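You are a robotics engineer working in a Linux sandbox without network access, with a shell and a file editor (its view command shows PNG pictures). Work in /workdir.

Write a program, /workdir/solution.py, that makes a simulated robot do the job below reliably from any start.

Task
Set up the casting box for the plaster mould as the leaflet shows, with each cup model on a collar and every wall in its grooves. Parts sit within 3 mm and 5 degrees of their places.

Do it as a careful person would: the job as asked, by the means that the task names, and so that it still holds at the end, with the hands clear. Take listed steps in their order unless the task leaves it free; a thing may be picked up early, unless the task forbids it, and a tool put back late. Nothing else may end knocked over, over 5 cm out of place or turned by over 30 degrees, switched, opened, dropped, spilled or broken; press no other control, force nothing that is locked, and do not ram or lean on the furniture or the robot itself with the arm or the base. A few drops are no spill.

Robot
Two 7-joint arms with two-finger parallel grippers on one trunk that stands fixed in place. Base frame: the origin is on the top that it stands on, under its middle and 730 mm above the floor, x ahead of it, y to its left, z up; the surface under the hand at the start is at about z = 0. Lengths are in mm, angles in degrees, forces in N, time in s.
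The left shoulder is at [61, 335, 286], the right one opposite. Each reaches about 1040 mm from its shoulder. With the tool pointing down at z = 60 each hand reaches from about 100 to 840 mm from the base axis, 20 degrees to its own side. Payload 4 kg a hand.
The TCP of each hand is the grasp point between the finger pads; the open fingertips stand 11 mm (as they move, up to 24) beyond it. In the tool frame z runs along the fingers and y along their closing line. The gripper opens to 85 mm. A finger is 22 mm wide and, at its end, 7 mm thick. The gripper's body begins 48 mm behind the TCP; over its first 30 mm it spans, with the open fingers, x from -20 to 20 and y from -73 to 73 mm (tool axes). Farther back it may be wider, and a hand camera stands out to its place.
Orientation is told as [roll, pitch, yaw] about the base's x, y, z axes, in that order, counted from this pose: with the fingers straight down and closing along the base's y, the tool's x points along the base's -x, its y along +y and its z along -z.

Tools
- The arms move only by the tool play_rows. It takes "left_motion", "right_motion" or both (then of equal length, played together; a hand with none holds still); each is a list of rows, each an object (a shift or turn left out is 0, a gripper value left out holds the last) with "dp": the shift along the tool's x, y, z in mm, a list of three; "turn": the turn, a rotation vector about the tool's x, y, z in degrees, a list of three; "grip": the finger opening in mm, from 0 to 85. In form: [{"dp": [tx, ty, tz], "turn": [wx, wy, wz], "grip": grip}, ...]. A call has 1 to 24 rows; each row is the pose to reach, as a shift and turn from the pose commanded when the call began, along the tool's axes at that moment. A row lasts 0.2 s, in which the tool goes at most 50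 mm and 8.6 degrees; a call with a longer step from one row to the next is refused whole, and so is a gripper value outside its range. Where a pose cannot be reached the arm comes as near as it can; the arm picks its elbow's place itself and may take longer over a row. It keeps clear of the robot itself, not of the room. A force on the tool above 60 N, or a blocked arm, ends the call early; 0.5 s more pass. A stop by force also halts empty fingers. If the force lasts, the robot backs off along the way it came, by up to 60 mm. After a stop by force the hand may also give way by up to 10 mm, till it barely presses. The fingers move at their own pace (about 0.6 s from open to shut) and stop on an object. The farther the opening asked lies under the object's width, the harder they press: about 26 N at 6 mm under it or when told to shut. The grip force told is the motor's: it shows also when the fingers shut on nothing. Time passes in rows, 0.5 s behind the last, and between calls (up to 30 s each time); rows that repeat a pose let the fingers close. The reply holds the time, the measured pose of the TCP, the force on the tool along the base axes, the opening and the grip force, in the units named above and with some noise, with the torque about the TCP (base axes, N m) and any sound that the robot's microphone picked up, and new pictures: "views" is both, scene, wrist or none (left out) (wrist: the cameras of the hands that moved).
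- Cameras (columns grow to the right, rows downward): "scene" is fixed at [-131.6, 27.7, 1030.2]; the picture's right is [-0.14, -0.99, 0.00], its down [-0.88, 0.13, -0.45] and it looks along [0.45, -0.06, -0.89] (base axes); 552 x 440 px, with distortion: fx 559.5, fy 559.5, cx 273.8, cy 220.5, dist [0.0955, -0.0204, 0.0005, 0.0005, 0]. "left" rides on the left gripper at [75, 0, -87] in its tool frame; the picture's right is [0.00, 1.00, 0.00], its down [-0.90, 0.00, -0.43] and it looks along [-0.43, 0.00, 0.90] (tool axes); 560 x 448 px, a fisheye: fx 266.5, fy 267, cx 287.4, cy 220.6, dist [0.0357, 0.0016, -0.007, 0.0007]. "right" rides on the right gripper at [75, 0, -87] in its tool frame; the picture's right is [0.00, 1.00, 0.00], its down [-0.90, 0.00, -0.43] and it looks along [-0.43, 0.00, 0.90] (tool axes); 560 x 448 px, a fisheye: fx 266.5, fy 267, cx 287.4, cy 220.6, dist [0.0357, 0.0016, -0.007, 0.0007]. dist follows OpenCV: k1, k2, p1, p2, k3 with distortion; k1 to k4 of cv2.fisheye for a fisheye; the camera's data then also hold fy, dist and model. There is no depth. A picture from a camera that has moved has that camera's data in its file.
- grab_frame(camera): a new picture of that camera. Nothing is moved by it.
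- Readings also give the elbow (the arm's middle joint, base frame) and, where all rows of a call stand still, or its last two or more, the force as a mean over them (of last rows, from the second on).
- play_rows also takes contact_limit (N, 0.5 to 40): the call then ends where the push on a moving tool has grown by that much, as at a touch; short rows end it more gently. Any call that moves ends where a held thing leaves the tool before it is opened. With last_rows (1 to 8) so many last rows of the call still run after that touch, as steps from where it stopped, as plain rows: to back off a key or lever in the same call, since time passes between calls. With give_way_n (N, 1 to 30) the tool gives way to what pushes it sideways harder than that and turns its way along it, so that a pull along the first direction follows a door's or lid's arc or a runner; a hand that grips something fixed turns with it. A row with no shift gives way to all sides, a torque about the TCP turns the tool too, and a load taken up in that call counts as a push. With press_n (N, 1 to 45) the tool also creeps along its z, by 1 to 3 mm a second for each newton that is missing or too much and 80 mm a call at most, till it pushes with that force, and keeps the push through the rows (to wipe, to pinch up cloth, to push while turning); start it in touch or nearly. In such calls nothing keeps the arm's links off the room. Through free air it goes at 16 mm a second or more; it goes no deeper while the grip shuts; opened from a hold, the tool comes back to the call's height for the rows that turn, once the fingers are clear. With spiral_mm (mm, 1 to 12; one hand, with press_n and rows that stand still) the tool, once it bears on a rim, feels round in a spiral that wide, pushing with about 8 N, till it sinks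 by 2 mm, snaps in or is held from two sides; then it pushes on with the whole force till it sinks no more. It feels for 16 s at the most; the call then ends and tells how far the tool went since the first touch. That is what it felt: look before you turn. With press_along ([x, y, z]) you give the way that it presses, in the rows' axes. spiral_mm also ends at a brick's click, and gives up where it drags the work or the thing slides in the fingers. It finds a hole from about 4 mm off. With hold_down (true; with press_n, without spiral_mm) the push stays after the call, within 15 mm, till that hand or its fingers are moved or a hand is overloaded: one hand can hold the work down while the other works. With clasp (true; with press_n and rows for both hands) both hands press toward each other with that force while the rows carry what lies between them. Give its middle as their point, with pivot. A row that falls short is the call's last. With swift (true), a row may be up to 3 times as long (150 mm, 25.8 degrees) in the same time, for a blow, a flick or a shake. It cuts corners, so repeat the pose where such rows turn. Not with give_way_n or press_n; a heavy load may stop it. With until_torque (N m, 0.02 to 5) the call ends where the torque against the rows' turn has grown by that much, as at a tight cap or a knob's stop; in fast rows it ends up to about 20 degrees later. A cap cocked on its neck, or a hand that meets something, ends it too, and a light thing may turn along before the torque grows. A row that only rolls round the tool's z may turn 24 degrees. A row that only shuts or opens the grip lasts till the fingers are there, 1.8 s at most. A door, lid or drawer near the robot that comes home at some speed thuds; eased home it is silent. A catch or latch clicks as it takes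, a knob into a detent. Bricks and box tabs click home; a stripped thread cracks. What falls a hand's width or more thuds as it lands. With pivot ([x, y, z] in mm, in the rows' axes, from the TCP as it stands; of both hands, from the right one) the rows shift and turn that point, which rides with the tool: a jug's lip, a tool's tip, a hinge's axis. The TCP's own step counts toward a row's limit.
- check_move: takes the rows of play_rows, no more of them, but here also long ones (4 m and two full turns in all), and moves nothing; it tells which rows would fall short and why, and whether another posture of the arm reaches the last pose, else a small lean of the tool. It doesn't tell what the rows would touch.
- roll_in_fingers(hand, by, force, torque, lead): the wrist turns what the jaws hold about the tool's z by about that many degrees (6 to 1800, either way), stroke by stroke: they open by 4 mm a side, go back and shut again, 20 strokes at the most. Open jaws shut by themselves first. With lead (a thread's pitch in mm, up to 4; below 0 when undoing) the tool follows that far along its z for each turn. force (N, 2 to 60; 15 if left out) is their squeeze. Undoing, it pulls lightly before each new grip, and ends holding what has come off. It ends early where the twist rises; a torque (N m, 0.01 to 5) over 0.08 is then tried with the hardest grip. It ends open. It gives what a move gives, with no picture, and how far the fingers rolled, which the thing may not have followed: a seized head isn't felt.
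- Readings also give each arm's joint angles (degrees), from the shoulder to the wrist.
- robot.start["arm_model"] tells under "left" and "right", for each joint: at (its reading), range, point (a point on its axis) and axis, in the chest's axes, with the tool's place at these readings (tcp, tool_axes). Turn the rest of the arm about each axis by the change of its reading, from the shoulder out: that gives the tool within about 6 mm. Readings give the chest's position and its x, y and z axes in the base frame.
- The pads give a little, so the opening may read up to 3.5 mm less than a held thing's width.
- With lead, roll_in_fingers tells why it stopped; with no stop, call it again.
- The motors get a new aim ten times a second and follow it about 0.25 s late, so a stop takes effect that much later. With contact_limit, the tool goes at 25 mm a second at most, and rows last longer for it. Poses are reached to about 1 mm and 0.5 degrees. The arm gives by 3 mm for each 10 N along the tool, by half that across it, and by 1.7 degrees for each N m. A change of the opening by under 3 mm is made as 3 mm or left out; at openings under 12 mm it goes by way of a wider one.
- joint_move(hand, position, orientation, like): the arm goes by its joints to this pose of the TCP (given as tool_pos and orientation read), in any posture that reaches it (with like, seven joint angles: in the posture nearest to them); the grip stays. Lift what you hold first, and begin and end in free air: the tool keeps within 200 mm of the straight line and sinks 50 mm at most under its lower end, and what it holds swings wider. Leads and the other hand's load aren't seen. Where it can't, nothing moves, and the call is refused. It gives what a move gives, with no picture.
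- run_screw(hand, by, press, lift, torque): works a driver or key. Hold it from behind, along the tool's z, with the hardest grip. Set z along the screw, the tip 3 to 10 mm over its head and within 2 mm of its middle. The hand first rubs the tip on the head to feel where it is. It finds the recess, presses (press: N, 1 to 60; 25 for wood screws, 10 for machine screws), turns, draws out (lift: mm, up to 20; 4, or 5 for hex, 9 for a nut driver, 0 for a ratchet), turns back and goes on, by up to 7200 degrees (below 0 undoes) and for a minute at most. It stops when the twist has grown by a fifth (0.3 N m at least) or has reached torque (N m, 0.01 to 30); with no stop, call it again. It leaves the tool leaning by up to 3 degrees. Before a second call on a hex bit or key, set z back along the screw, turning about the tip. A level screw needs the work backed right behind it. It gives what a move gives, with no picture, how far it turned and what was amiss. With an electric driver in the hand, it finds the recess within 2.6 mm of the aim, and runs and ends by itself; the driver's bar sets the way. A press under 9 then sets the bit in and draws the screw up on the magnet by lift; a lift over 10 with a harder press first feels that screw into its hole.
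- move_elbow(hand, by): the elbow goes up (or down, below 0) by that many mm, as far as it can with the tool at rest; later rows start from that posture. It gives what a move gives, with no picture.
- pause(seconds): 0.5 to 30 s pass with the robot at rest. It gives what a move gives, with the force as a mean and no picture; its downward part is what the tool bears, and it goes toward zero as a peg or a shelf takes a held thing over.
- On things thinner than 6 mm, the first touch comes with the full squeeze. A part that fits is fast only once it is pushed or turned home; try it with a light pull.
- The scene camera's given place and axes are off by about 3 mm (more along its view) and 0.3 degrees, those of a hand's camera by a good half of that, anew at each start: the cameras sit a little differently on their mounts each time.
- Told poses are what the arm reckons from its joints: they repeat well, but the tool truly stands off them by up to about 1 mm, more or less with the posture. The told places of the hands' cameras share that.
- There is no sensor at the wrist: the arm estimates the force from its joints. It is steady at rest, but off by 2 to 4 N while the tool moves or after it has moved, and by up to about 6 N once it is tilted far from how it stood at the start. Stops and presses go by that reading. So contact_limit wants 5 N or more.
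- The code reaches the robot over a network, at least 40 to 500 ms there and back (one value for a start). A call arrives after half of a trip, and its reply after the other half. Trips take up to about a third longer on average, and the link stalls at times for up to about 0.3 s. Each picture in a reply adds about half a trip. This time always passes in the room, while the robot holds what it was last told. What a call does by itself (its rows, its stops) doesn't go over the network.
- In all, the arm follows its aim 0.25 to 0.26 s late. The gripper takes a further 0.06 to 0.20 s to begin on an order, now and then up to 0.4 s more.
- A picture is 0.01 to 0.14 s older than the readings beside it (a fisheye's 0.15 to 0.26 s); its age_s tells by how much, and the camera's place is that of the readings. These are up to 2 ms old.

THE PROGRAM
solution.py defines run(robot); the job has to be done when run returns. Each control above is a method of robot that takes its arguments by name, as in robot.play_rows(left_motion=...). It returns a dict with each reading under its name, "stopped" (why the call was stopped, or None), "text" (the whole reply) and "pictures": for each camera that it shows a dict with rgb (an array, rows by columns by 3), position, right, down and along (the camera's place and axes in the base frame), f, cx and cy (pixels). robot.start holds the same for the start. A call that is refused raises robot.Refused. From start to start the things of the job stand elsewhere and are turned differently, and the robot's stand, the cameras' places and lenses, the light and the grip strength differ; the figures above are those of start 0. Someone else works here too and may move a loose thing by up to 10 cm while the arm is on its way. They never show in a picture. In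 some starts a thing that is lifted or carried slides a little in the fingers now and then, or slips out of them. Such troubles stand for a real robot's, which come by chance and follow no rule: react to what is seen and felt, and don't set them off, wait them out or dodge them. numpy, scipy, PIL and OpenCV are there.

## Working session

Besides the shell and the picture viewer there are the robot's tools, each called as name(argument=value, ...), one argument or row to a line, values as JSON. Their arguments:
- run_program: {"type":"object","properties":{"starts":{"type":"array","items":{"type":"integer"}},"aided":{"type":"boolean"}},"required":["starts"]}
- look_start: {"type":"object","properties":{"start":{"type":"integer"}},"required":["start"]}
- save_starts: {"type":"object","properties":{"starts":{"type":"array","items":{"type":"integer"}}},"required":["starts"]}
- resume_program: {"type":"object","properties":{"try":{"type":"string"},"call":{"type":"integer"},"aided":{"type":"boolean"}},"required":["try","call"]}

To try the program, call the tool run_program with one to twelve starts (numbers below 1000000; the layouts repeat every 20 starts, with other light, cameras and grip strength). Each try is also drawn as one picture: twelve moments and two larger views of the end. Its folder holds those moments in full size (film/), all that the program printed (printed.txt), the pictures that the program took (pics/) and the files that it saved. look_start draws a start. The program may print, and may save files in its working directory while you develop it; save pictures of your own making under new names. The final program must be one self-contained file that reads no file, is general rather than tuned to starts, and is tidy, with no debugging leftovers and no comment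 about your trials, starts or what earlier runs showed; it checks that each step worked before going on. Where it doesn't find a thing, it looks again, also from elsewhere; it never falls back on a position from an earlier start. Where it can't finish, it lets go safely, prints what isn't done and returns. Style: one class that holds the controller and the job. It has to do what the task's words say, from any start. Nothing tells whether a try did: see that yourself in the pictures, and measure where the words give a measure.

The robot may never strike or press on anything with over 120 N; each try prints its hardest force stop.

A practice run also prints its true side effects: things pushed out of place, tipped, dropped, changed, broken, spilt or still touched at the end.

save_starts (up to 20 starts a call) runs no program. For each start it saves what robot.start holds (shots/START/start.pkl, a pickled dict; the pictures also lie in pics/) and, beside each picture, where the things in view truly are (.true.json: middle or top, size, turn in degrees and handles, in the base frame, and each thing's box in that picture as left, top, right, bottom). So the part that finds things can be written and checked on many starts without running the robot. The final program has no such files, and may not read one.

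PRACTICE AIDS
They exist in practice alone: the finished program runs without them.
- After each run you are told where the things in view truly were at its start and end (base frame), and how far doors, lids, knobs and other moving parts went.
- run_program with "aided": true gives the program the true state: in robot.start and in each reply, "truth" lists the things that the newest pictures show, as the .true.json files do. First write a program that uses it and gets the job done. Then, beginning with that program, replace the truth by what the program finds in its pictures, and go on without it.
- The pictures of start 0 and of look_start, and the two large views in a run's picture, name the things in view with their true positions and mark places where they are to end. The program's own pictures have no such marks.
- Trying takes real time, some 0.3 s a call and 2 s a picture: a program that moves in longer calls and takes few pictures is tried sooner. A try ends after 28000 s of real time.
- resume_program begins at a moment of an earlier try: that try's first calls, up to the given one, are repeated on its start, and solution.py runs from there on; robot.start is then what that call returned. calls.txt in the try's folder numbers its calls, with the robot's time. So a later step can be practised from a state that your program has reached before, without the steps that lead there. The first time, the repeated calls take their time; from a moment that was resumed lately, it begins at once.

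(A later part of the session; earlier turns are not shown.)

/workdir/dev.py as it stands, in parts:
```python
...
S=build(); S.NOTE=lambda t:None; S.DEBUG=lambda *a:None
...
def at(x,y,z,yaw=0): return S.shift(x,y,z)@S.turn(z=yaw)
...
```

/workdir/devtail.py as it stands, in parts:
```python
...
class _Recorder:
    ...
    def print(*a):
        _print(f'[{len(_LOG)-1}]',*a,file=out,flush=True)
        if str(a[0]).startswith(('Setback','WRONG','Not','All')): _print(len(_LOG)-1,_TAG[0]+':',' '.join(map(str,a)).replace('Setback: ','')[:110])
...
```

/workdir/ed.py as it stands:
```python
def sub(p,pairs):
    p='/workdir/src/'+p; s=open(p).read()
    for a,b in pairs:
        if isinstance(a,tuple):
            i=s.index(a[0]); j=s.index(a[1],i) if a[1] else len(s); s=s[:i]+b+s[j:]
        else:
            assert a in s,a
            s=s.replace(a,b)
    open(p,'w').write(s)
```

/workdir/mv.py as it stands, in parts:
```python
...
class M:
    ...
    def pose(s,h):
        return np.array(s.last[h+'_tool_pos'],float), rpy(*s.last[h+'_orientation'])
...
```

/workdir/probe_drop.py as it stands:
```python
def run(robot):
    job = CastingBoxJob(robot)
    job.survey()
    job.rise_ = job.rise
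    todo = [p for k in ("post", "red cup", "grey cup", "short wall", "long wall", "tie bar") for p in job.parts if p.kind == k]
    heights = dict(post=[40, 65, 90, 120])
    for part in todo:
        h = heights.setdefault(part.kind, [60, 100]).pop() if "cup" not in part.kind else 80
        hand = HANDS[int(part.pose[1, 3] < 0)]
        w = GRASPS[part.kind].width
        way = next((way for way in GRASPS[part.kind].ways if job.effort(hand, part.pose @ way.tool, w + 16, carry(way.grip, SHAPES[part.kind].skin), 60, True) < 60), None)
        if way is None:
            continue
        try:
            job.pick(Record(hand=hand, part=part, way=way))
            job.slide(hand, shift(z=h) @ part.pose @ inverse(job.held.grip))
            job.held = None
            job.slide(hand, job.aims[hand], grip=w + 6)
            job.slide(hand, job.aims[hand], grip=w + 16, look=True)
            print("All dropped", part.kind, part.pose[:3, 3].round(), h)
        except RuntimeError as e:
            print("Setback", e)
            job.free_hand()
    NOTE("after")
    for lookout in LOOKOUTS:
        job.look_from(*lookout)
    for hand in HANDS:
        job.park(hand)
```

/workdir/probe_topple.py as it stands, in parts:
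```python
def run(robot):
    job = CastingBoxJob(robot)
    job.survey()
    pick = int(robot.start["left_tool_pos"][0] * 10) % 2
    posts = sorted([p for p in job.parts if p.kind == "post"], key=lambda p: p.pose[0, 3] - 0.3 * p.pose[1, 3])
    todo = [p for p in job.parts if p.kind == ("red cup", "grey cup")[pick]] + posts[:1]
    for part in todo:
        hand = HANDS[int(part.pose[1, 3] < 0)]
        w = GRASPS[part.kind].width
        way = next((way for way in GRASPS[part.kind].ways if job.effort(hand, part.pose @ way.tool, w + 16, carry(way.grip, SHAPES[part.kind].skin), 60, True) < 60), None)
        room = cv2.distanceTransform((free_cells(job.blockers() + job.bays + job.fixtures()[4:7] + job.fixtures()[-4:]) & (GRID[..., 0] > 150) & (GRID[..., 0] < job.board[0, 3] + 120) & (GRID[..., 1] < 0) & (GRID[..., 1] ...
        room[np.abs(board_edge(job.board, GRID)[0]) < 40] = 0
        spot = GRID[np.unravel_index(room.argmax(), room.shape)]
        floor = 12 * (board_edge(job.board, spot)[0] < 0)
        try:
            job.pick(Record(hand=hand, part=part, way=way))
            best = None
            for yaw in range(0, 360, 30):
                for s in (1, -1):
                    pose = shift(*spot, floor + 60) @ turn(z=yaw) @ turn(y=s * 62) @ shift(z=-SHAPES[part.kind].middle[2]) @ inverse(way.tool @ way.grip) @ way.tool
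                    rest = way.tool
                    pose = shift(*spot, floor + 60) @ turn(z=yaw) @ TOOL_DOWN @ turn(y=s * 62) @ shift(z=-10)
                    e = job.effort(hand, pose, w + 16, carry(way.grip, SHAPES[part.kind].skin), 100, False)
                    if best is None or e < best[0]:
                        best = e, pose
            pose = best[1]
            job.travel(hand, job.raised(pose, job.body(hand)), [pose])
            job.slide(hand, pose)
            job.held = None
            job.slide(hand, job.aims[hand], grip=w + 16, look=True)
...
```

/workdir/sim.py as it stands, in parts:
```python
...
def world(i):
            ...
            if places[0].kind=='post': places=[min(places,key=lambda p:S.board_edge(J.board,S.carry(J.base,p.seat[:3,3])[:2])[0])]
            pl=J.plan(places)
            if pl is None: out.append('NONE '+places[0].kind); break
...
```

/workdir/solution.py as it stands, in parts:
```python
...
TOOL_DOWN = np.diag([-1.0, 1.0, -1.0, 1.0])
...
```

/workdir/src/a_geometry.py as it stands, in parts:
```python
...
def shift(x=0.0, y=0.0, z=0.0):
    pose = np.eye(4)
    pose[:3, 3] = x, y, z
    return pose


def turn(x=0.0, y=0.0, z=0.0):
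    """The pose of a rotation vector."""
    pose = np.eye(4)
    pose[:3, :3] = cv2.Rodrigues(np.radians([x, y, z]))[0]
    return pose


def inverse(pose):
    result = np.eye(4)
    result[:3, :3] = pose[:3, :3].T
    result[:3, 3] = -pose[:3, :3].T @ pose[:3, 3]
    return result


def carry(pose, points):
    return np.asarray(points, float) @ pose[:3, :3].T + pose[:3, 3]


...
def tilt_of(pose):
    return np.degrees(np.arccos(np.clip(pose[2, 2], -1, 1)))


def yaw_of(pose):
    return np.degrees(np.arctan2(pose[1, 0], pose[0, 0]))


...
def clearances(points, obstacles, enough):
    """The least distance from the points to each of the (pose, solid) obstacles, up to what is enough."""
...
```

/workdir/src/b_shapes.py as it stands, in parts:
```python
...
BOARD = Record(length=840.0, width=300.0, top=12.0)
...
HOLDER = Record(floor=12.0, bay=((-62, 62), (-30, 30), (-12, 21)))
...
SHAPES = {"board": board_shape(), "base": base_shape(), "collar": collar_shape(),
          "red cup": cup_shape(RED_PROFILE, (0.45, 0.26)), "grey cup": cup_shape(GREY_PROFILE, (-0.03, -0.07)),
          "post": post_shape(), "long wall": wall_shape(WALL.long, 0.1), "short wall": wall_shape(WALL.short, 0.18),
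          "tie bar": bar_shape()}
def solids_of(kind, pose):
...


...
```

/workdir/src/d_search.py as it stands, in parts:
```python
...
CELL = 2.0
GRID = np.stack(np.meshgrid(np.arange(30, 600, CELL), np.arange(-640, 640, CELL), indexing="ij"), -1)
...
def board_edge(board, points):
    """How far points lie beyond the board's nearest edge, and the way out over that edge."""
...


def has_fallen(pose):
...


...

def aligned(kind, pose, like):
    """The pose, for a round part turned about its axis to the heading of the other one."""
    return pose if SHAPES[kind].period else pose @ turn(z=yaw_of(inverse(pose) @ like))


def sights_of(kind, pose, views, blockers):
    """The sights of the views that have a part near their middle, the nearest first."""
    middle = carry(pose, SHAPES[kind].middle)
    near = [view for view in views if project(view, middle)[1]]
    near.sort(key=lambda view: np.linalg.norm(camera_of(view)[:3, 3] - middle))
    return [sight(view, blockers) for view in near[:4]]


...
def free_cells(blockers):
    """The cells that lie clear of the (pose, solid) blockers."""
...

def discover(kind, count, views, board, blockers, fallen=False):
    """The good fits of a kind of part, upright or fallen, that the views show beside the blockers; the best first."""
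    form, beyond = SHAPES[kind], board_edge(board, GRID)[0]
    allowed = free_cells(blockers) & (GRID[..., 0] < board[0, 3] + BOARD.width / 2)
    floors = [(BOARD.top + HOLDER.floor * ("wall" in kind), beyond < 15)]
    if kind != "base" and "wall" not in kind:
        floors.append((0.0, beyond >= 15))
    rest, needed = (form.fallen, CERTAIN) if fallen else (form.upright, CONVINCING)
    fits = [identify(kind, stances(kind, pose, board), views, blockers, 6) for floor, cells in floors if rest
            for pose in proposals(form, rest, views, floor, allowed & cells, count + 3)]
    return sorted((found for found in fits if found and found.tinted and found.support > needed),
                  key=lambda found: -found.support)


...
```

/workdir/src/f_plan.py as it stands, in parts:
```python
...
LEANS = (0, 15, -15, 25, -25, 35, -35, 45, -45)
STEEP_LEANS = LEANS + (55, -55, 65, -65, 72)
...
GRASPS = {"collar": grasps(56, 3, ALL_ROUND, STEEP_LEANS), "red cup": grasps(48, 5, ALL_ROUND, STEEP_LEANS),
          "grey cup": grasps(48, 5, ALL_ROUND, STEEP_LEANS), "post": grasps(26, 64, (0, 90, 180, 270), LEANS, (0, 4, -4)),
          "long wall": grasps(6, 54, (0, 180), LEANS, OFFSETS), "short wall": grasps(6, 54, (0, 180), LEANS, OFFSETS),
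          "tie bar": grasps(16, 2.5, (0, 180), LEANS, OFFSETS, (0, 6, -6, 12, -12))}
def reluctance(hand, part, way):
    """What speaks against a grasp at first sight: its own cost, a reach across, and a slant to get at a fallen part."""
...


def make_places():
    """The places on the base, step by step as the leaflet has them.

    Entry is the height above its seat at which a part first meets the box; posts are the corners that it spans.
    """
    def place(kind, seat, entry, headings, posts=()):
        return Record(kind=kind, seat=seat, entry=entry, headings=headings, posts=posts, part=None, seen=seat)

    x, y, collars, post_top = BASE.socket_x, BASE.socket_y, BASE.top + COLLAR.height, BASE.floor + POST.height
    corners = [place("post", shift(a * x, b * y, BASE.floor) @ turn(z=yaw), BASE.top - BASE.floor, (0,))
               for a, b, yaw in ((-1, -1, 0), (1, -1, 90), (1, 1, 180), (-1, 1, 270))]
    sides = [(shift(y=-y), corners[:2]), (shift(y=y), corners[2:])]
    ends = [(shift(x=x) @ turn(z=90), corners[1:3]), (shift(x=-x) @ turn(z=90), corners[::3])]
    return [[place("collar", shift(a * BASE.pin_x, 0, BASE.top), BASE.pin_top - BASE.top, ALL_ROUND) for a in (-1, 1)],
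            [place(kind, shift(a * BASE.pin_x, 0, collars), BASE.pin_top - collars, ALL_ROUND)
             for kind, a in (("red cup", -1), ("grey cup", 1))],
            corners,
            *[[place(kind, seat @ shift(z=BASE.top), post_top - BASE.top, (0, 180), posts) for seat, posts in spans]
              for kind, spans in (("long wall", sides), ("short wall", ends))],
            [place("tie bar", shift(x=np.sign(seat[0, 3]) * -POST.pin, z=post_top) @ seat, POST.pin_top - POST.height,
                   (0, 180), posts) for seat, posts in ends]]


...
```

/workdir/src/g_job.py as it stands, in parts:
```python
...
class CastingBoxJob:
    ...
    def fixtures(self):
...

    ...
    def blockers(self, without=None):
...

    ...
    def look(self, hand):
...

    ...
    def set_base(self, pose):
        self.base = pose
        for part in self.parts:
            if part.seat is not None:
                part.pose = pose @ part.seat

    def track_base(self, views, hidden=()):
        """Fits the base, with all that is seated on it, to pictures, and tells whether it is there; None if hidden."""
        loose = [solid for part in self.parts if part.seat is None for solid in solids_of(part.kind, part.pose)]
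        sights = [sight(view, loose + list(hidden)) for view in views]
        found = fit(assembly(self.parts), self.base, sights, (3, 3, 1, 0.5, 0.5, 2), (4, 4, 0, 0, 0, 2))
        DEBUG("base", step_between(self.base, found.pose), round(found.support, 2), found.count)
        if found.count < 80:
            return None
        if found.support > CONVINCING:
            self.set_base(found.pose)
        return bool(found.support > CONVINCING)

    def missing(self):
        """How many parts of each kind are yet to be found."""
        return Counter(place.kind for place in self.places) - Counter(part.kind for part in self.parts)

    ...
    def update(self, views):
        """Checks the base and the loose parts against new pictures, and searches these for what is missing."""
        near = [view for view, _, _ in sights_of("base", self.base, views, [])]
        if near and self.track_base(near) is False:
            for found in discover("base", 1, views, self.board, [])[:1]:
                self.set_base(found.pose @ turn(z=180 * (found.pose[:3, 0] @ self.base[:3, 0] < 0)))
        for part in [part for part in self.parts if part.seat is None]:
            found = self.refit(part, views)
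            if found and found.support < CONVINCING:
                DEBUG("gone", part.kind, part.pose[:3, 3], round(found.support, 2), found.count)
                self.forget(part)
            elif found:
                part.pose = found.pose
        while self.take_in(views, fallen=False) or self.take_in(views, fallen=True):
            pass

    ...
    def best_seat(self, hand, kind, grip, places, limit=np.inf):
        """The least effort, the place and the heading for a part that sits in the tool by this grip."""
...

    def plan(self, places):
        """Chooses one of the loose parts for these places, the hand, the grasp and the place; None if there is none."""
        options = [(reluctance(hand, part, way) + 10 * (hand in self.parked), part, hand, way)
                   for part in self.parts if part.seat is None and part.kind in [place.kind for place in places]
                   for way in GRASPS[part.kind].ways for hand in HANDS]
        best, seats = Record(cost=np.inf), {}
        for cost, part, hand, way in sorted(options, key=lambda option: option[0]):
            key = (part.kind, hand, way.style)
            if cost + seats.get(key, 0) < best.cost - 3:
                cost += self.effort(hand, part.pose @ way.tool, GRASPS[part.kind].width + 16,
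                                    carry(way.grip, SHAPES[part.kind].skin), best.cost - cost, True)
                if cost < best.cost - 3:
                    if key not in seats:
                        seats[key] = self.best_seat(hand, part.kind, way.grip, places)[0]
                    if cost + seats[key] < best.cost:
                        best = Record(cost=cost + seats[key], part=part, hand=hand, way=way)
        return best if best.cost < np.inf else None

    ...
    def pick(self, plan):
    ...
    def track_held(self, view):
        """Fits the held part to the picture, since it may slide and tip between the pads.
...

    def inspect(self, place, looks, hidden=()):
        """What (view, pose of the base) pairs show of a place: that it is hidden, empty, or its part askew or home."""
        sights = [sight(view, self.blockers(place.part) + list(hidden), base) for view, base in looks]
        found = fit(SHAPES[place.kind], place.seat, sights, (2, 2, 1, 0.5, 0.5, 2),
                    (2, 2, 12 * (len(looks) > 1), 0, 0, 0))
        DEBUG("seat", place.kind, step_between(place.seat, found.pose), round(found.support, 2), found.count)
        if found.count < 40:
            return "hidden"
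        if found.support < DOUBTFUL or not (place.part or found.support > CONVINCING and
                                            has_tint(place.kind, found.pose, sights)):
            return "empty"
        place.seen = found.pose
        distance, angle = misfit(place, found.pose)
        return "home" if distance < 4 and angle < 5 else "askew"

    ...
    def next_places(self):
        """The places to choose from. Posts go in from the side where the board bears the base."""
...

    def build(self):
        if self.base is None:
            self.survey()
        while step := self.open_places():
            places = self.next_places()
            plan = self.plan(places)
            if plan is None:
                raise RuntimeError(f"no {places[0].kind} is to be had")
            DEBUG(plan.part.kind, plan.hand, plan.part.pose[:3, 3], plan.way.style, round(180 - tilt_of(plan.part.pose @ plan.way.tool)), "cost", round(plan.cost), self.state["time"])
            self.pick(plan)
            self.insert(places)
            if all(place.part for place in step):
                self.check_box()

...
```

```bash
cd /workdir && python - <<'E'
from ed import sub
sub('d_search.py',[("allowed & cells, count + 3)]","allowed & cells, count + (8 if is_wall else 3))]"),
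('''    floors = [(BOARD.top + HOLDER.floor * ("wall" in kind), beyond < 15)]
    if kind != "base" and "wall" not in kind:''','''    floors = [(BOARD.top + HOLDER.floor * is_wall, beyond < 15)]
    if kind != "base" and not is_wall:'''),
("    form, beyond = SHAPES[kind], board_edge(board, GRID)[0]\n",'''    form, beyond, is_wall = SHAPES[kind], board_edge(board, GRID)[0], "wall" in kind\n'''),
('''def discover(''','''def clear_spots(board, blockers):
    """Upright poses on the board with room for a hand all round."""
    free = free_cells(blockers) & (board_edge(board, GRID)[0] < 0)
    room = CELL * cv2.distanceTransform(free.astype(np.uint8), cv2.DIST_L2, 3)
    return [shift(x, y, BOARD.top) for x, y in GRID[::20, ::20][room[::20, ::20] > 45]]


def discover(''')])
sub('f_plan.py',[("(0, 90, 180, 270), LEANS, (0, 4, -4))","(0, 90, 180, 270), STEEP_LEANS, (0, 4, -4))"),
(('''def make_places():''','''    x, y, collars, post_top'''),'''def place(kind, seat, entry, headings, posts=()):
    """Entry is the height above its seat at which a part first meets the box; posts are the corners that it spans."""
    return Record(kind=kind, seat=seat, entry=entry, headings=headings, posts=posts, part=None, seen=seat)


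def make_places():
    """The places on the base, step by step as the leaflet has them."""
'''),("def place(kind","def make_place(kind"),("[place(","[make_place(")])
sub('g_job.py',[('''            if plan is None:
                raise RuntimeError(f"no {places[0].kind} is to be had")
''','''            if plan is None:
                self.regrip(places[0].kind)
'''),
('''    def inspect(self''','''    def regrip(self, kind):
        """Picks up a part that can't be set in from where it lies, so that it is put back upright on a clear spot."""
        spots = [] if "wall" in kind else clear_spots(self.board, self.blockers() + self.bays)
        stands = [make_place(kind, inverse(self.base) @ spot, 0, range(0, 360, 45)) for spot in spots]
        plan = self.plan(stands)
        if plan is None:
            raise RuntimeError(f"no {kind} is to be had")
        self.pick(plan)
        self.track_held(self.look(plan.hand))
        _, stand, heading = self.best_seat(plan.hand, kind, self.held.grip, stands)
        if stand:
            self.held.origin = self.base @ stand.seat @ turn(z=heading)
        raise RuntimeError(f"the {kind} has to be gripped anew")

    def inspect(self''')])
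E
grep -n "place(" src/f_plan.py
cat > t31.py <<'E'
# planner dry run with one post / a cup lying somewhere
from sim import *
rng=np.random.default_rng(int(sys.argv[1]))
for n in range(int(sys.argv[2])):
    i=int(rng.integers(20)); J=world(i); kind=sys.argv[3]; t0=time.time()
    part=[p for p in J.parts if p.kind==kind][int(rng.integers(4 if kind=='post' else 1))]
    for step in J.steps:
        if step[0].kind in ('long wall',) or (kind!='post' and step[0].kind=='post'): break
        for _ in step:
            pls=J.next_places(); c=[(p,q) for q in pls for p in J.parts if p.seat is None and p.kind==q.kind and p is not part]
            if c: p,q=c[0]; p.seat=q.seat; p.pose=J.base@q.seat; q.part=p
    for _ in range(99):
        yaw=rng.uniform(0,360); xy=part.pose[:2,3]+rng.normal(0,25,2); fl=12*(S.board_edge(J.board,xy)[0]<0)
        P=at(*xy,fl,yaw)@S.shift(60*(kind=='post'))@S.SHAPES[kind].fallen.pose@S.turn(z=90*rng.integers(4))
        if S.clearances(S.carry(P,S.SHAPES[kind].skin),J.blockers(part)+J.fixtures(),2).min()>1: break
    part.pose=P; pl=J.plan(J.next_places()); how='direct'
    if pl is None:
        how='regrip'; st=[S.make_place(kind,S.inverse(J.base)@s,0,range(0,360,45)) for s in S.clear_spots(J.board,J.blockers()+J.bays)]; pl=J.plan(st)
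    print(i,P[:2,3].round(),round(yaw),how,*((pl.hand,pl.way.style,round(180-S.tilt_of(P@pl.way.tool)),round(pl.cost)) if pl else ['NONE']),round(time.time()-t0),flush=True)
E
export OMP_NUM_THREADS=1 OPENBLAS_NUM_THREADS=1; (timeout 500 python t31.py 0 16 post > /tmp/a0 2>&1 &); timeout 400 python t31.py 1 12 "red cup" > /tmp/a1 2>&1; sleep 60; cat /tmp/a0; echo; cat /tmp/a1
```

```text
38:def make_place(kind, seat, entry, headings, posts=()):
46:    corners = [make_place("post", shift(a * x, b * y, BASE.floor) @ turn(z=yaw), BASE.top - BASE.floor, (0,))
50:    return [[make_place("collar", shift(a * BASE.pin_x, 0, BASE.top), BASE.pin_top - BASE.top, ALL_ROUND) for a in (-1, 1)],
51:            [make_place(kind, shift(a * BASE.pin_x, 0, collars), BASE.pin_top - collars, ALL_ROUND)
54:            *[[make_place(kind, seat @ shift(z=BASE.top), post_top - BASE.top, (0, 180), posts) for seat, posts in spans]
56:            [make_place("tie bar", shift(x=np.sign(seat[0, 3]) * -POST.pin, z=post_top) @ seat, POST.pin_top - POST.height,
17 [ 391. -213.] 196 regrip left (65, 0, 0) 25 96 2
0 [ 330. -331.] 12 regrip right (72, 0, 270) 18 72 28
1 [ 434. -292.] 195 regrip left (55, 4, 90) 35 101 3
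0 [ 353. -218.] 241 regrip NONE 2
15 [ 288. -227.] 359 regrip right (-55, -4, 90) 35 79 9
13 [ 422. -194.] 140 regrip right (-55, -4, 180) 35 63 13
16 [ 414. -273.] 112 regrip NONE 1
18 [ 434. -163.] 122 regrip right (-65, -4, 270) 25 72 20
4 [ 429. -138.] 86 regrip right (72, 0, 0) 18 87 12
6 [ 391. -156.] 162 regrip right (72, 0, 180) 18 91 17

9 [ 154. -411.] 342 direct right (45, 0, 0) 47 66 7
4 [ 266. -277.] 152 direct left (-45, 0, 0) 45 100 8
12 [ 149. -350.] 10 direct right (55, 0, 0) 38 74 8
16 [ 217. -443.] 284 direct right (-45, 0, 0) 47 68 6
19 [ 175. -298.] 145 regrip NONE 2
0 [ 320. -420.] 101 direct left (-55, 0, 0) 38 146 3
14 [ 287. -245.] 261 direct right (45, 0, 0) 47 66 4
14 [ 259. -202.] 349 direct right (65, 0, 0) 29 126 2
8 [ 226. -232.] 280 direct right (-45, 0, 0) 47 72 3
8 [ 163. -264.] 190 regrip NONE 2
9 [ 138. -367.] 307 direct right (45, 0, 0) 45 61 3
6 [ 155. -245.] 183 regrip NONE 2
```

```bash
cd /workdir && cat /tmp/a0 | tail -6; pkill -f t31.py; python - <<'E'
s=open('probe_topple.py').read()
s=s.replace("        room = cv2","        if way is None:\n            continue\n        room = cv2")
s=s.replace("free_cells(job.blockers() +","free_cells(job.blockers(part) +")
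s=s.replace("todo = [p for p in job.parts if p.kind == (\"red cup\", \"grey cup\")[pick]] + posts[:1]","todo = posts[:1] + [p for p in job.parts if p.kind == (\"red cup\", \"grey cup\")[pick]]")
s=s.replace("shift(*spot, floor + 60) @ turn(z=yaw) @ TOOL_DOWN @ turn(y=s * 62) @ shift(z=-10)","shift(*spot, floor + 50) @ turn(z=yaw) @ TOOL_DOWN @ turn(y=s * 62) @ shift(z=-10)")
open('probe_topple.py','w').write(s)
E
cat src/*.py probe_topple.py devtail.py > solution.py
```

```text
13 [ 422. -194.] 140 regrip right (-55, -4, 180) 35 63 13
16 [ 414. -273.] 112 regrip NONE 1
18 [ 434. -163.] 122 regrip right (-65, -4, 270) 25 72 20
4 [ 429. -138.] 86 regrip right (72, 0, 0) 18 87 12
6 [ 391. -156.] 162 regrip right (72, 0, 180) 18 91 17
15 [ 327. -189.] 339 regrip right (-45, -4, 180) 45 73 6
```

run_program(
  starts=[2,3,7,10],
)

```text
start 2: the program ran to its end; ended at 1285 s after 400 calls; force stops 0; side effects: none; picture: runs/028_start2/film.png
truly, at the start (base frame, mm): casting base middle [320.0, 65.0, 36.0], turned -90.0 degrees; model collar middle [260.0, -130.0, 19.0], turned -90.0 degrees; cup model middle [230.0, -336.0, 38.0], turned 0.0 degrees; model collar middle [202.0, -214.0, 17.0], turned -155.0 degrees; cup model middle [323.0, -311.0, 32.0], turned -18.0 degrees; corner post middle [350.0, -130.0, 68.0], turned -98.0 degrees; corner post middle [350.0, -215.0, 68.0], turned -93.0 degrees; corner post middle [435.0, -130.0, 68.0], turned 2.0 degrees; corner post middle [435.0, -215.0, 68.0], turned 7.0 degrees; long wall middle [435.0, 355.0, 66.0], turned -90.0 degrees; long wall middle [375.0, 355.0, 66.0], turned -90.0 degrees; short wall middle [315.0, 355.0, 66.0], turned -90.0 degrees; short wall middle [255.0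, 355.0, 66.0], turned -90.0 degrees; tie bar middle [465.0, 175.0, 19.0], turned -92.0 degrees; tie bar middle [486.0, -87.0, 19.0], turned -99.0 degrees; wall holder middle [345.0, 355.0, 28.0], turned -90.0 degrees
truly, at the end (base frame, mm): casting base middle [320.0, 65.0, 36.0], turned -90.0 degrees; model collar middle [320.0, 106.0, 39.0], turned -60.0 degrees; cup model middle [320.0, 106.0, 72.0], turned 105.0 degrees; model collar middle [320.0, 24.0, 39.0], turned -126.0 degrees; cup model middle [320.0, 24.0, 66.0], turned -52.0 degrees; corner post middle [380.0, 163.0, 77.0], turned 180.0 degrees; corner post middle [380.0, -33.0, 77.0], turned 90.0 degrees; corner post middle [433.0, -59.0, 25.0], turned 2.0 degrees; corner post middle [260.0, 163.0, 77.0], turned -90.0 degrees; long wall middle [435.0, 355.0, 66.0], turned -90.0 degrees; long wall middle [375.0, 355.0, 66.0], turned -90.0 degrees; short wall middle [315.0, 355.0, 66.0], turned -90.0 degrees; short wall middle [255.0, 355.0, 66.0], turned -90.0 degrees; tie bar middle [465.0, 175.0, 19.0], turned -92.0 degrees; tie bar middle [486.0, -87.0, 19.0], turned -99.0 degrees; blue t-shirt middle [328.0, -526.0, 32.0], its own corners (two of the hem, then the upper outer ends) [[249.0, -530.0, 1.0], [321.0, -522.0, 1.0], [377.0, -624.0, 1.0], [273.0, -449.0, 1.0]], the middle of its top edge [412.0, -548.0, 5.0], 20% lying open
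40 grip post: All toppled post [ 414. -296.] 1
71 grip grey cup: All toppled grey cup [ 320. -300.] 0
228 approach post: the post has moved.
240 approach post: the post has moved.
251 approach post: the post has moved.
287 approach post: the post has moved.
343 lower post: the post doesn't go home.
374 check: no post is to be had.
378 search: no post is to be had.
382 search: no post is to be had.
386 search: no post is to be had.
390 search: no post is to be had.
394 search: no post is to be had.
398 search: no post is to be had.
400 search: Not done: post, long wall, long wall, short wall, short wall, tie bar, tie bar.
real 915 cpu 272 calls 401 pics 135

start 3: the program ran to its end; ended at 3611 s after 522 calls; force stops 0; side effects: none; picture: runs/028_start3/film.png
truly, at the start (base frame, mm): casting base middle [211.0, -79.0, 36.0], turned 58.0 degrees; model collar middle [383.0, -474.0, 19.0], turned 157.0 degrees; cup model middle [138.0, -440.0, 32.0], turned -85.0 degrees; model collar middle [233.0, -382.0, 19.0], turned 93.0 degrees; cup model middle [301.0, -463.0, 32.0], turned -90.0 degrees; corner post middle [300.0, -288.0, 68.0], turned -98.0 degrees; corner post middle [300.0, -373.0, 68.0], turned -93.0 degrees; corner post middle [385.0, -288.0, 68.0], turned 2.0 degrees; corner post middle [385.0, -373.0, 68.0], turned 7.0 degrees; long wall middle [384.0, 197.0, 66.0], turned -90.0 degrees; long wall middle [324.0, 197.0, 66.0], turned -90.0 degrees; short wall middle [264.0, 197.0, 66.0], turned -90.0 degrees; short wall middle [204.0, 197.0, 66.0], turned -90.0 degrees; tie bar middle [414.0, 18.0, 19.0], turned -92.0 degrees; tie bar middle [415.0, -162.0, 19.0], turned -88.0 degrees; mould board middle [310.0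, -93.0, 6.0], turned -90.0 degrees
truly, at the end (base frame, mm): casting base middle [211.0, -79.0, 36.0], turned 58.0 degrees; model collar middle [232.0, -45.0, 39.0], turned -174.0 degrees; cup model middle [286.0, -280.0, 64.0], turned 125.0 degrees; model collar middle [188.0, -114.0, 39.0], turned -119.0 degrees; cup model middle [232.0, -44.0, 66.0], turned 58.0 degrees; corner post middle [286.0, -286.0, 25.0], turned 35.0 degrees; corner post middle [300.0, -373.0, 68.0], turned -93.0 degrees; corner post middle [385.0, -288.0, 68.0], turned 2.0 degrees; corner post middle [385.0, -373.0, 68.0], turned 7.0 degrees; long wall middle [384.0, 197.0, 66.0], turned -90.0 degrees; long wall middle [324.0, 197.0, 66.0], turned -90.0 degrees; short wall middle [264.0, 197.0, 66.0], turned -90.0 degrees; short wall middle [204.0, 197.0, 66.0], turned -90.0 degrees; tie bar middle [414.0, 18.0, 19.0], turned -92.0 degrees; tie bar middle [415.0, -162.0, 19.0], turned -88.0 degrees; blue t-shirt middle [278.0, -676.0, 32.0], its own corners (two of the hem, then the upper outer ends) [[199.0, -680.0, 1.0], [271.0, -672.0, 1.0], [328.0, -774.0, 1.0], [224.0, -599.0, 1.0]], the middle of its top edge [362.0, -698.0, 5.0], 20% lying open
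39 grip post: All toppled post [ 286. -274.] 12
96 grip red cup: All toppled red cup [ 286. -276.] 17
209 release grey cup: no red cup is to be had.
249 check: no red cup is to be had.
289 check: no red cup is to be had.
326 check: no red cup is to be had.
366 check: no red cup is to be had.
406 check: no red cup is to be had.
444 check: no red cup is to be had.
481 check: no red cup is to be had.
521 check: no red cup is to be had.
522 check: Not done: red cup, post, post, post, post, long wall, long wall, short wall, short wall, tie bar, tie bar.
real 2965 cpu 1773 calls 523 pics 174

start 7: the program ran to its end; ended at 787 s after 255 calls; force stops 0; side effects: none; picture: runs/028_start7/film.png
truly, at the start (base frame, mm): casting base middle [258.0, -50.0, 35.0], turned -1.0 degrees; model collar middle [260.0, -230.0, 19.0], turned -90.0 degrees; cup model middle [258.0, -431.0, 38.0], turned -170.0 degrees; model collar middle [222.0, -327.0, 19.0], turned -16.0 degrees; cup model middle [435.0, -389.0, 32.0], turned 105.0 degrees; corner post middle [350.0, -230.0, 68.0], turned -98.0 degrees; corner post middle [350.0, -315.0, 68.0], turned -93.0 degrees; corner post middle [435.0, -230.0, 68.0], turned 2.0 degrees; corner post middle [435.0, -315.0, 68.0], turned 7.0 degrees; long wall middle [435.0, 255.0, 66.0], turned -90.0 degrees; long wall middle [375.0, 255.0, 66.0], turned -90.0 degrees; short wall middle [315.0, 255.0, 66.0], turned -90.0 degrees; short wall middle [255.0, 255.0, 66.0], turned -90.0 degrees; tie bar middle [393.0, 124.0, 19.0], turned -173.0 degrees; tie bar middle [488.0, -257.0, 19.0], turned 80.0 degrees; mould board middle [360.0, -35.0, 6.0], turned -90.0 degrees
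truly, at the end (base frame, mm): casting base middle [258.0, -50.0, 35.0], turned -1.0 degrees; model collar middle [299.0, -51.0, 38.0], turned -76.0 degrees; cup model middle [217.0, -49.0, 70.0], turned -51.0 degrees; model collar middle [217.0, -49.0, 37.0], turned -1.0 degrees; cup model middle [299.0, -51.0, 65.0], turned -167.0 degrees; corner post middle [355.0, -219.0, 25.0], turned -156.0 degrees; corner post middle [356.0, 8.0, 76.0], turned 180.0 degrees; corner post middle [160.0, 11.0, 74.0], turned -91.0 degrees; corner post middle [355.0, -111.0, 76.0], turned 89.0 degrees; long wall middle [435.0, 255.0, 66.0], turned -90.0 degrees; long wall middle [375.0, 255.0, 66.0], turned -90.0 degrees; short wall middle [315.0, 255.0, 66.0], turned -90.0 degrees; short wall middle [255.0, 255.0, 66.0], turned -90.0 degrees; tie bar middle [393.0, 124.0, 19.0], turned -173.0 degrees; tie bar middle [488.0, -257.0, 19.0], turned 80.0 degrees; blue t-shirt middle [328.0, -626.0, 32.0], its own corners (two of the hem, then the upper outer ends) [[249.0, -630.0, 1.0], [321.0, -622.0, 1.0], [377.0, -724.0, 1.0], [273.0, -549.0, 1.0]], the middle of its top edge [412.0, -648.0, 5.0], 20% lying open
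37 grip post: All toppled post [ 354. -210.] 14
57 grip grey cup: All toppled grey cup [ 388. -380.] 0
221 release post: no post is to be had.
225 search: no post is to be had.
229 search: no post is to be had.
233 search: no post is to be had.
237 search: no post is to be had.
241 search: no post is to be had.
245 search: no post is to be had.
249 search: no post is to be had.
253 search: no post is to be had.
255 search: Not done: post, long wall, long wall, short wall, short wall, tie bar, tie bar.
real 577 cpu 150 calls 256 pics 95

start 10: the program ran to its end; ended at 1751 s after 539 calls; force stops 0; side effects: none; picture: runs/028_start10/film.png
truly, at the start (base frame, mm): casting base middle [255.0, 20.0, 35.0], turned 28.0 degrees; model collar middle [441.0, -356.0, 19.0], turned 7.0 degrees; cup model middle [170.0, -360.0, 26.0], turned 123.0 degrees; model collar middle [226.0, -251.0, 19.0], turned -32.0 degrees; cup model middle [332.0, -374.0, 32.0], turned -4.0 degrees; corner post middle [350.0, -180.0, 68.0], turned -98.0 degrees; corner post middle [350.0, -265.0, 68.0], turned -93.0 degrees; corner post middle [435.0, -180.0, 68.0], turned 2.0 degrees; corner post middle [435.0, -265.0, 68.0], turned 7.0 degrees; long wall middle [435.0, 305.0, 66.0], turned -90.0 degrees; long wall middle [375.0, 305.0, 66.0], turned -90.0 degrees; short wall middle [315.0, 305.0, 66.0], turned -90.0 degrees; short wall middle [255.0, 305.0, 66.0], turned -90.0 degrees; tie bar middle [465.0, 125.0, 19.0], turned -92.0 degrees; tie bar middle [465.0, -55.0, 19.0], turned -88.0 degrees; wall holder middle [345.0, 305.0, 28.0], turned -90.0 degrees
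truly, at the end (base frame, mm): casting base middle [254.0, 20.0, 35.0], turned 28.0 degrees; model collar middle [290.0, 39.0, 39.0], turned -129.0 degrees; cup model middle [218.0, 1.0, 70.0], turned -149.0 degrees; model collar middle [218.0, 1.0, 37.0], turned -36.0 degrees; cup model middle [290.0, 39.0, 66.0], turned -73.0 degrees; corner post middle [139.0, 28.0, 73.0], turned -62.0 degrees; corner post middle [368.0, 12.0, 78.0], turned 118.0 degrees; corner post middle [195.0, -79.0, 74.0], turned 28.0 degrees; corner post middle [312.0, 118.0, 77.0], turned -152.0 degrees; long wall middle [226.0, 73.0, 73.0], turned -152.0 degrees; long wall middle [281.0, -33.0, 74.0], turned -152.0 degrees; short wall middle [340.0, 65.0, 75.0], turned -62.0 degrees; short wall middle [167.0, -25.0, 71.0], turned -63.0 degrees; tie bar middle [165.0, -27.0, 121.0], turned 117.0 degrees; tie bar middle [341.0, 66.0, 124.0], turned -62.0 degrees; blue t-shirt middle [328.0, -575.0, 31.0], its own corners (two of the hem, then the upper outer ends) [[249.0, -580.0, 1.0], [321.0, -572.0, 1.0], [377.0, -674.0, 1.0], [273.0, -499.0, 1.0]], the middle of its top edge [412.0, -598.0, 5.0], 20% lying open
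39 grip post: All toppled post [ 320. -156.] 14
59 grip grey cup: All toppled grey cup [ 286. -350.] 0
96 grip collar: the collar has slipped out of the fingers.
161 carry grey cup: the grey cup can't be set in as it is held.
209 check: no grey cup is to be had.
338 approach post: the post has moved.
355 grip post: the post has to be gripped anew.
539 check: All parts are in their places.
real 1248 cpu 386 calls 540 pics 186
```

```bash
cd /workdir && for s in 7 2 10; do echo == $s; grep "found post\|gone\|Setback\|post right\|post left\|cup right\|cup left\|found grey\|found red" runs/028_start$s/log.txt | tail -n +7 | uniq -f1 | head -24 | cut -c1-130; done; awk -F'[][]' '$2>=322 && $2<=345' runs/028_start2/log.txt | grep "part\|held\|lower\|grip" | head -16| cut -c1-150
```

```text
== 7
[44] found post [ 352.96 -275.45   24.65] 90 0.78
[64] found grey cup [ 257.34 -509.68   23.93] 99 0.84
[110] red cup right [ 258.21 -432.04   11.65] (-15, 0, 0) 15 cost 31 346.9
[132] grey cup right [ 257.34 -509.68   23.93] (-55, 0, 0) 44 cost 104 390.4
[161] post right [ 350.07 -315.48   10.72] (0, 0, 0) 0 cost 9 458.8
[181] post right [ 435.18 -315.45   10.73] (15, 0, 90) 15 cost 22 497.4
[201] post right [ 435.05 -230.46   10.7 ] (15, 0, 90) 15 cost 21 535.9
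[221] Setback: no post is to be had.
== 2
[47] gone post [ 434.57 -129.92   11.  ] 0.37 74
[47] gone post [ 434.99 -215.11   10.97] 0.23 382
[47] found post [ 434.12 -219.1    22.9 ] 87 0.73
[47] found post [ 415.28 -229.67   25.19] 90 0.7
[58] found post [430.42 -17.58  26.68] 93 0.75
[78] found grey cup [ 297.09 -406.37   25.57] 99 0.8
[126] red cup right [ 229.81 -336.22   11.75] (-25, 0, 0) 25 cost 37 461.4
[147] grey cup right [ 297.09 -406.37   25.57] (-55, 0, 0) 44 cost 83 509.1
[177] post right [ 350.06 -215.07   10.7 ] (0, 0, 0) 0 cost 10 581.4
[197] post right [ 414.57 -229.88   24.43] (45, 4, 0) 45 cost 51 623.2
[220] post right [430.08 -14.26  27.8 ] (45, 4, 270) 45 cost 94 668.4
[228] Setback: the post has moved.
[236] post right [ 434.44 -218.16   23.16] (55, 4, 270) 28 cost 107 709.0
[240] Setback: the post has moved.
[247] post right [ 432.39 -218.35   24.59] (-55, -4, 90) 27 cost 105 742.8
[251] Setback: the post has moved.
[258] post right [ 432.31 -218.5    24.65] (55, 4, 270) 27 cost 113 779.1
[279] post right [431.46 -18.17  25.12] (-25, -4, 90) 65 cost 154 826.3
[287] Setback: the post has moved.
[296] post right [431.36 -17.83  24.96] (-25, -4, 0) 66 cost 166 885.1
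[343] Setback: the post doesn't go home.
[374] found post [ 435.15 -116.09   24.35] 90 0.72
[374] Setback: no post is to be had.
== 10
[46] found post [ 319.88 -224.68   24.89] 90 0.76
[65] found grey cup [ 243.39 -460.56   25.49] 99 0.73
[96] Setback: the collar has slipped out of the fingers.
[127] red cup right [ 169.45 -359.97   -0.09] (-35, 0, 0) 35 cost 46 417.9
[149] grey cup right [ 242.99 -460.91   26.52] (-65, 0, 0) 40 cost 81 461.0
[161] Setback: the grey cup can't be set in as it is held.
[209] Setback: no grey cup is to be had.
[244] found grey cup [ 252.03 -463.75   25.5 ] 99 0.72
[244] grey cup right [ 252.03 -463.75   25.5 ] (65, 0, 0) 37 cost 88 990.3
[272] post right [ 349.88 -265.08   10.56] (0, 0, 0) 0 cost 9 1081.8
[292] post right [ 434.46 -265.2    10.41] (15, 0, 90) 15 cost 21 1125.5
[313] post right [ 434.52 -179.89   10.23] (-15, 0, 270) 15 cost 20 1173.1
[338] Setback: the post has moved.
[355] Setback: the post has to be gripped anew.
[372] found post [ 430.04 -239.66   10.6 ] 0 0.64
[372] post right [ 430.04 -239.66   10.6 ] (15, 0, 0) 15 cost 22 1361.8
[323] lower [ 0.16  0.16 14.59 -0.03  0.13 -0.21] [ 0.06  0.06 14.59 -0.03  0.13 -0.21] False [-1.5, -1.3, 1.8]
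[324] held [ 0.12  0.03 -0.08 -0.02  0.1   0.  ] 0.76 0.75
[326] held [ 0.13  0.01 -0.07 -0.02  0.05  0.  ] 0.73 0.73
[329] lower [ 0.96 -0.27 14.89 -0.02 -0.15 -0.14] [ 0.96  0.13 14.39 -0.02 -0.15 -0.14] False [-0.5, -1.6, 1.7]
[330] held [-0.07 -0.01  0.07 -0.01  0.01  0.  ] 0.74 0.74
[332] held [-0.05 -0.01  0.03 -0.   -0.03  0.  ] 0.73 0.73
[335] lower [ 1.17  0.28 14.77 -0.01 -0.16 -0.14] [ 0.97  0.48 14.37 -0.01 -0.16 -0.14] False [0.9, -1.7, 3.2]
[336] held [ 0.01  0.01 -0.03 -0.    0.07  0.  ] 0.73 0.73
[338] held [ 0.04  0.01 -0.   -0.01 -0.03  0.  ] 0.73 0.73
[341] lower [ 0.42  0.06 15.39  0.   -0.12 -0.11] [ 0.22  0.26 14.29  0.   -0.12 -0.11] False [-0.4, -1.6, 2.0]
[342] held [-0.08 -0.02  0.05  0.01  0.01  0.  ] 0.74 0.74
```

```bash
cd /workdir && python - <<'E'
from ed import sub
sub('d_search.py',[(('''def aligned(''','''def sights_of'''),'''def aligned(kind, pose, like):
    """The pose, for a round or fallen part turned about its axis to the heading of the other one."""
    return pose if SHAPES[kind].period and not has_fallen(pose) else pose @ turn(z=yaw_of(inverse(pose) @ like))


''')])
sub('g_job.py',[(('''    def plan(self, places):''','''                   for way in GRASPS'''),'''    def plan(self, parts, places):
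        """Chooses one of the parts for these places, the hand and the grasp; None if none will do."""
        options = [(reluctance(hand, part, way) + 10 * (hand in self.parked), part, hand, way) for part in parts
'''),
('''            plan = self.plan(places)
            if plan is None:
                self.regrip(places[0].kind)
''','''            plan = self.plan([part for part in self.loose(places) if not has_fallen(part.pose)], places)
            if plan is None:
                self.regrip(places[0].kind)
'''),
("        plan = self.plan(stands)\n","        plan = self.plan(self.loose(stands), stands)\n"),
('''    def missing(self):''','''    def loose(self, places):
        """The loose parts that belong in one of the places."""
        kinds = [place.kind for place in places]
        return [part for part in self.parts if part.seat is None and part.kind in kinds]

    def missing(self):'''),
("        for part in [part for part in self.parts if part.seat is None]:\n","        for part in self.loose(self.places):\n"),
("        loose = [solid for part in self.parts if part.seat is None for solid in solids_of(part.kind, part.pose)]\n","        loose = [solid for part in self.loose(self.places) for solid in solids_of(part.kind, part.pose)]\n"),
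('''        for part in self.parts:
            if part.seat is None and np.linalg.norm(part.pose[:3, 3] - spot) < 220:''','''        for part in self.loose(self.places):
            if np.linalg.norm(part.pose[:3, 3] - spot) < 220:'''),
])
s=open('sim.py').read().replace("J.plan(places)","J.plan(J.loose(places),places)"); open('sim.py','w').write(s)
s=open('t31.py').read().replace("pl=J.plan(J.next_places())","pl=None").replace("J.plan(st)","J.plan([part],st)"); open('t31.py','w').write(s)
E
export OMP_NUM_THREADS=1 OPENBLAS_NUM_THREADS=1; (timeout 300 python t31.py 3 12 "grey cup" > /tmp/a0 2>&1 &); timeout 300 python t31.py 1 12 "red cup" > /tmp/a1 2>&1; sleep 20; cat /tmp/a0; echo; cat /tmp/a1
```

```text
16 [ 444. -463.] 85 regrip right (72, 0, 0) 23 96 3
0 [ 318. -419.] 156 regrip left (-55, 0, 0) 38 120 4
13 [ 472. -332.] 41 regrip right (-55, 0, 0) 38 61 1
8 [ 414. -359.] 211 regrip right (-55, 0, 0) 38 64 4
15 [ 429. -311.] 233 regrip right (45, 0, 0) 45 59 4
18 [ 386. -360.] 350 regrip right (45, 0, 0) 45 54 2
0 [ 416. -402.] 211 regrip right (45, 0, 0) 47 54 4
9 [ 308. -365.] 255 regrip right (45, 0, 0) 45 43 1
10 [ 329. -377.] 75 regrip NONE 1
9 [ 304. -399.] 260 regrip right (45, 0, 0) 45 42 2
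16 [ 432. -438.] 246 regrip right (-45, 0, 0) 47 49 2
19 [ 469. -285.] 316 regrip right (-45, 0, 0) 45 55 2

9 [ 154. -411.] 342 regrip right (45, 0, 0) 45 47 3
4 [ 266. -277.] 152 regrip left (-45, 0, 0) 45 93 4
12 [ 149. -350.] 10 regrip right (-45, 0, 0) 47 64 5
16 [ 217. -443.] 284 regrip right (45, 0, 0) 45 51 4
19 [ 175. -298.] 145 regrip NONE 1
0 [ 320. -420.] 101 regrip right (72, 0, 0) 23 124 3
14 [ 287. -245.] 261 regrip right (45, 0, 0) 47 61 3
14 [ 259. -202.] 349 regrip right (72, 0, 0) 23 79 2
8 [ 226. -232.] 280 regrip right (45, 0, 0) 47 60 2
8 [ 163. -264.] 190 regrip NONE 1
9 [ 138. -367.] 307 regrip right (45, 0, 0) 45 41 2
6 [ 155. -245.] 183 regrip NONE 1
```

```bash
cd /workdir && cat src/*.py probe_topple.py devtail.py > solution.py; rm -rf runs/00[3-9]_* runs/01[0-2]_*; du -sh runs
```

```text
5.3G	runs
```

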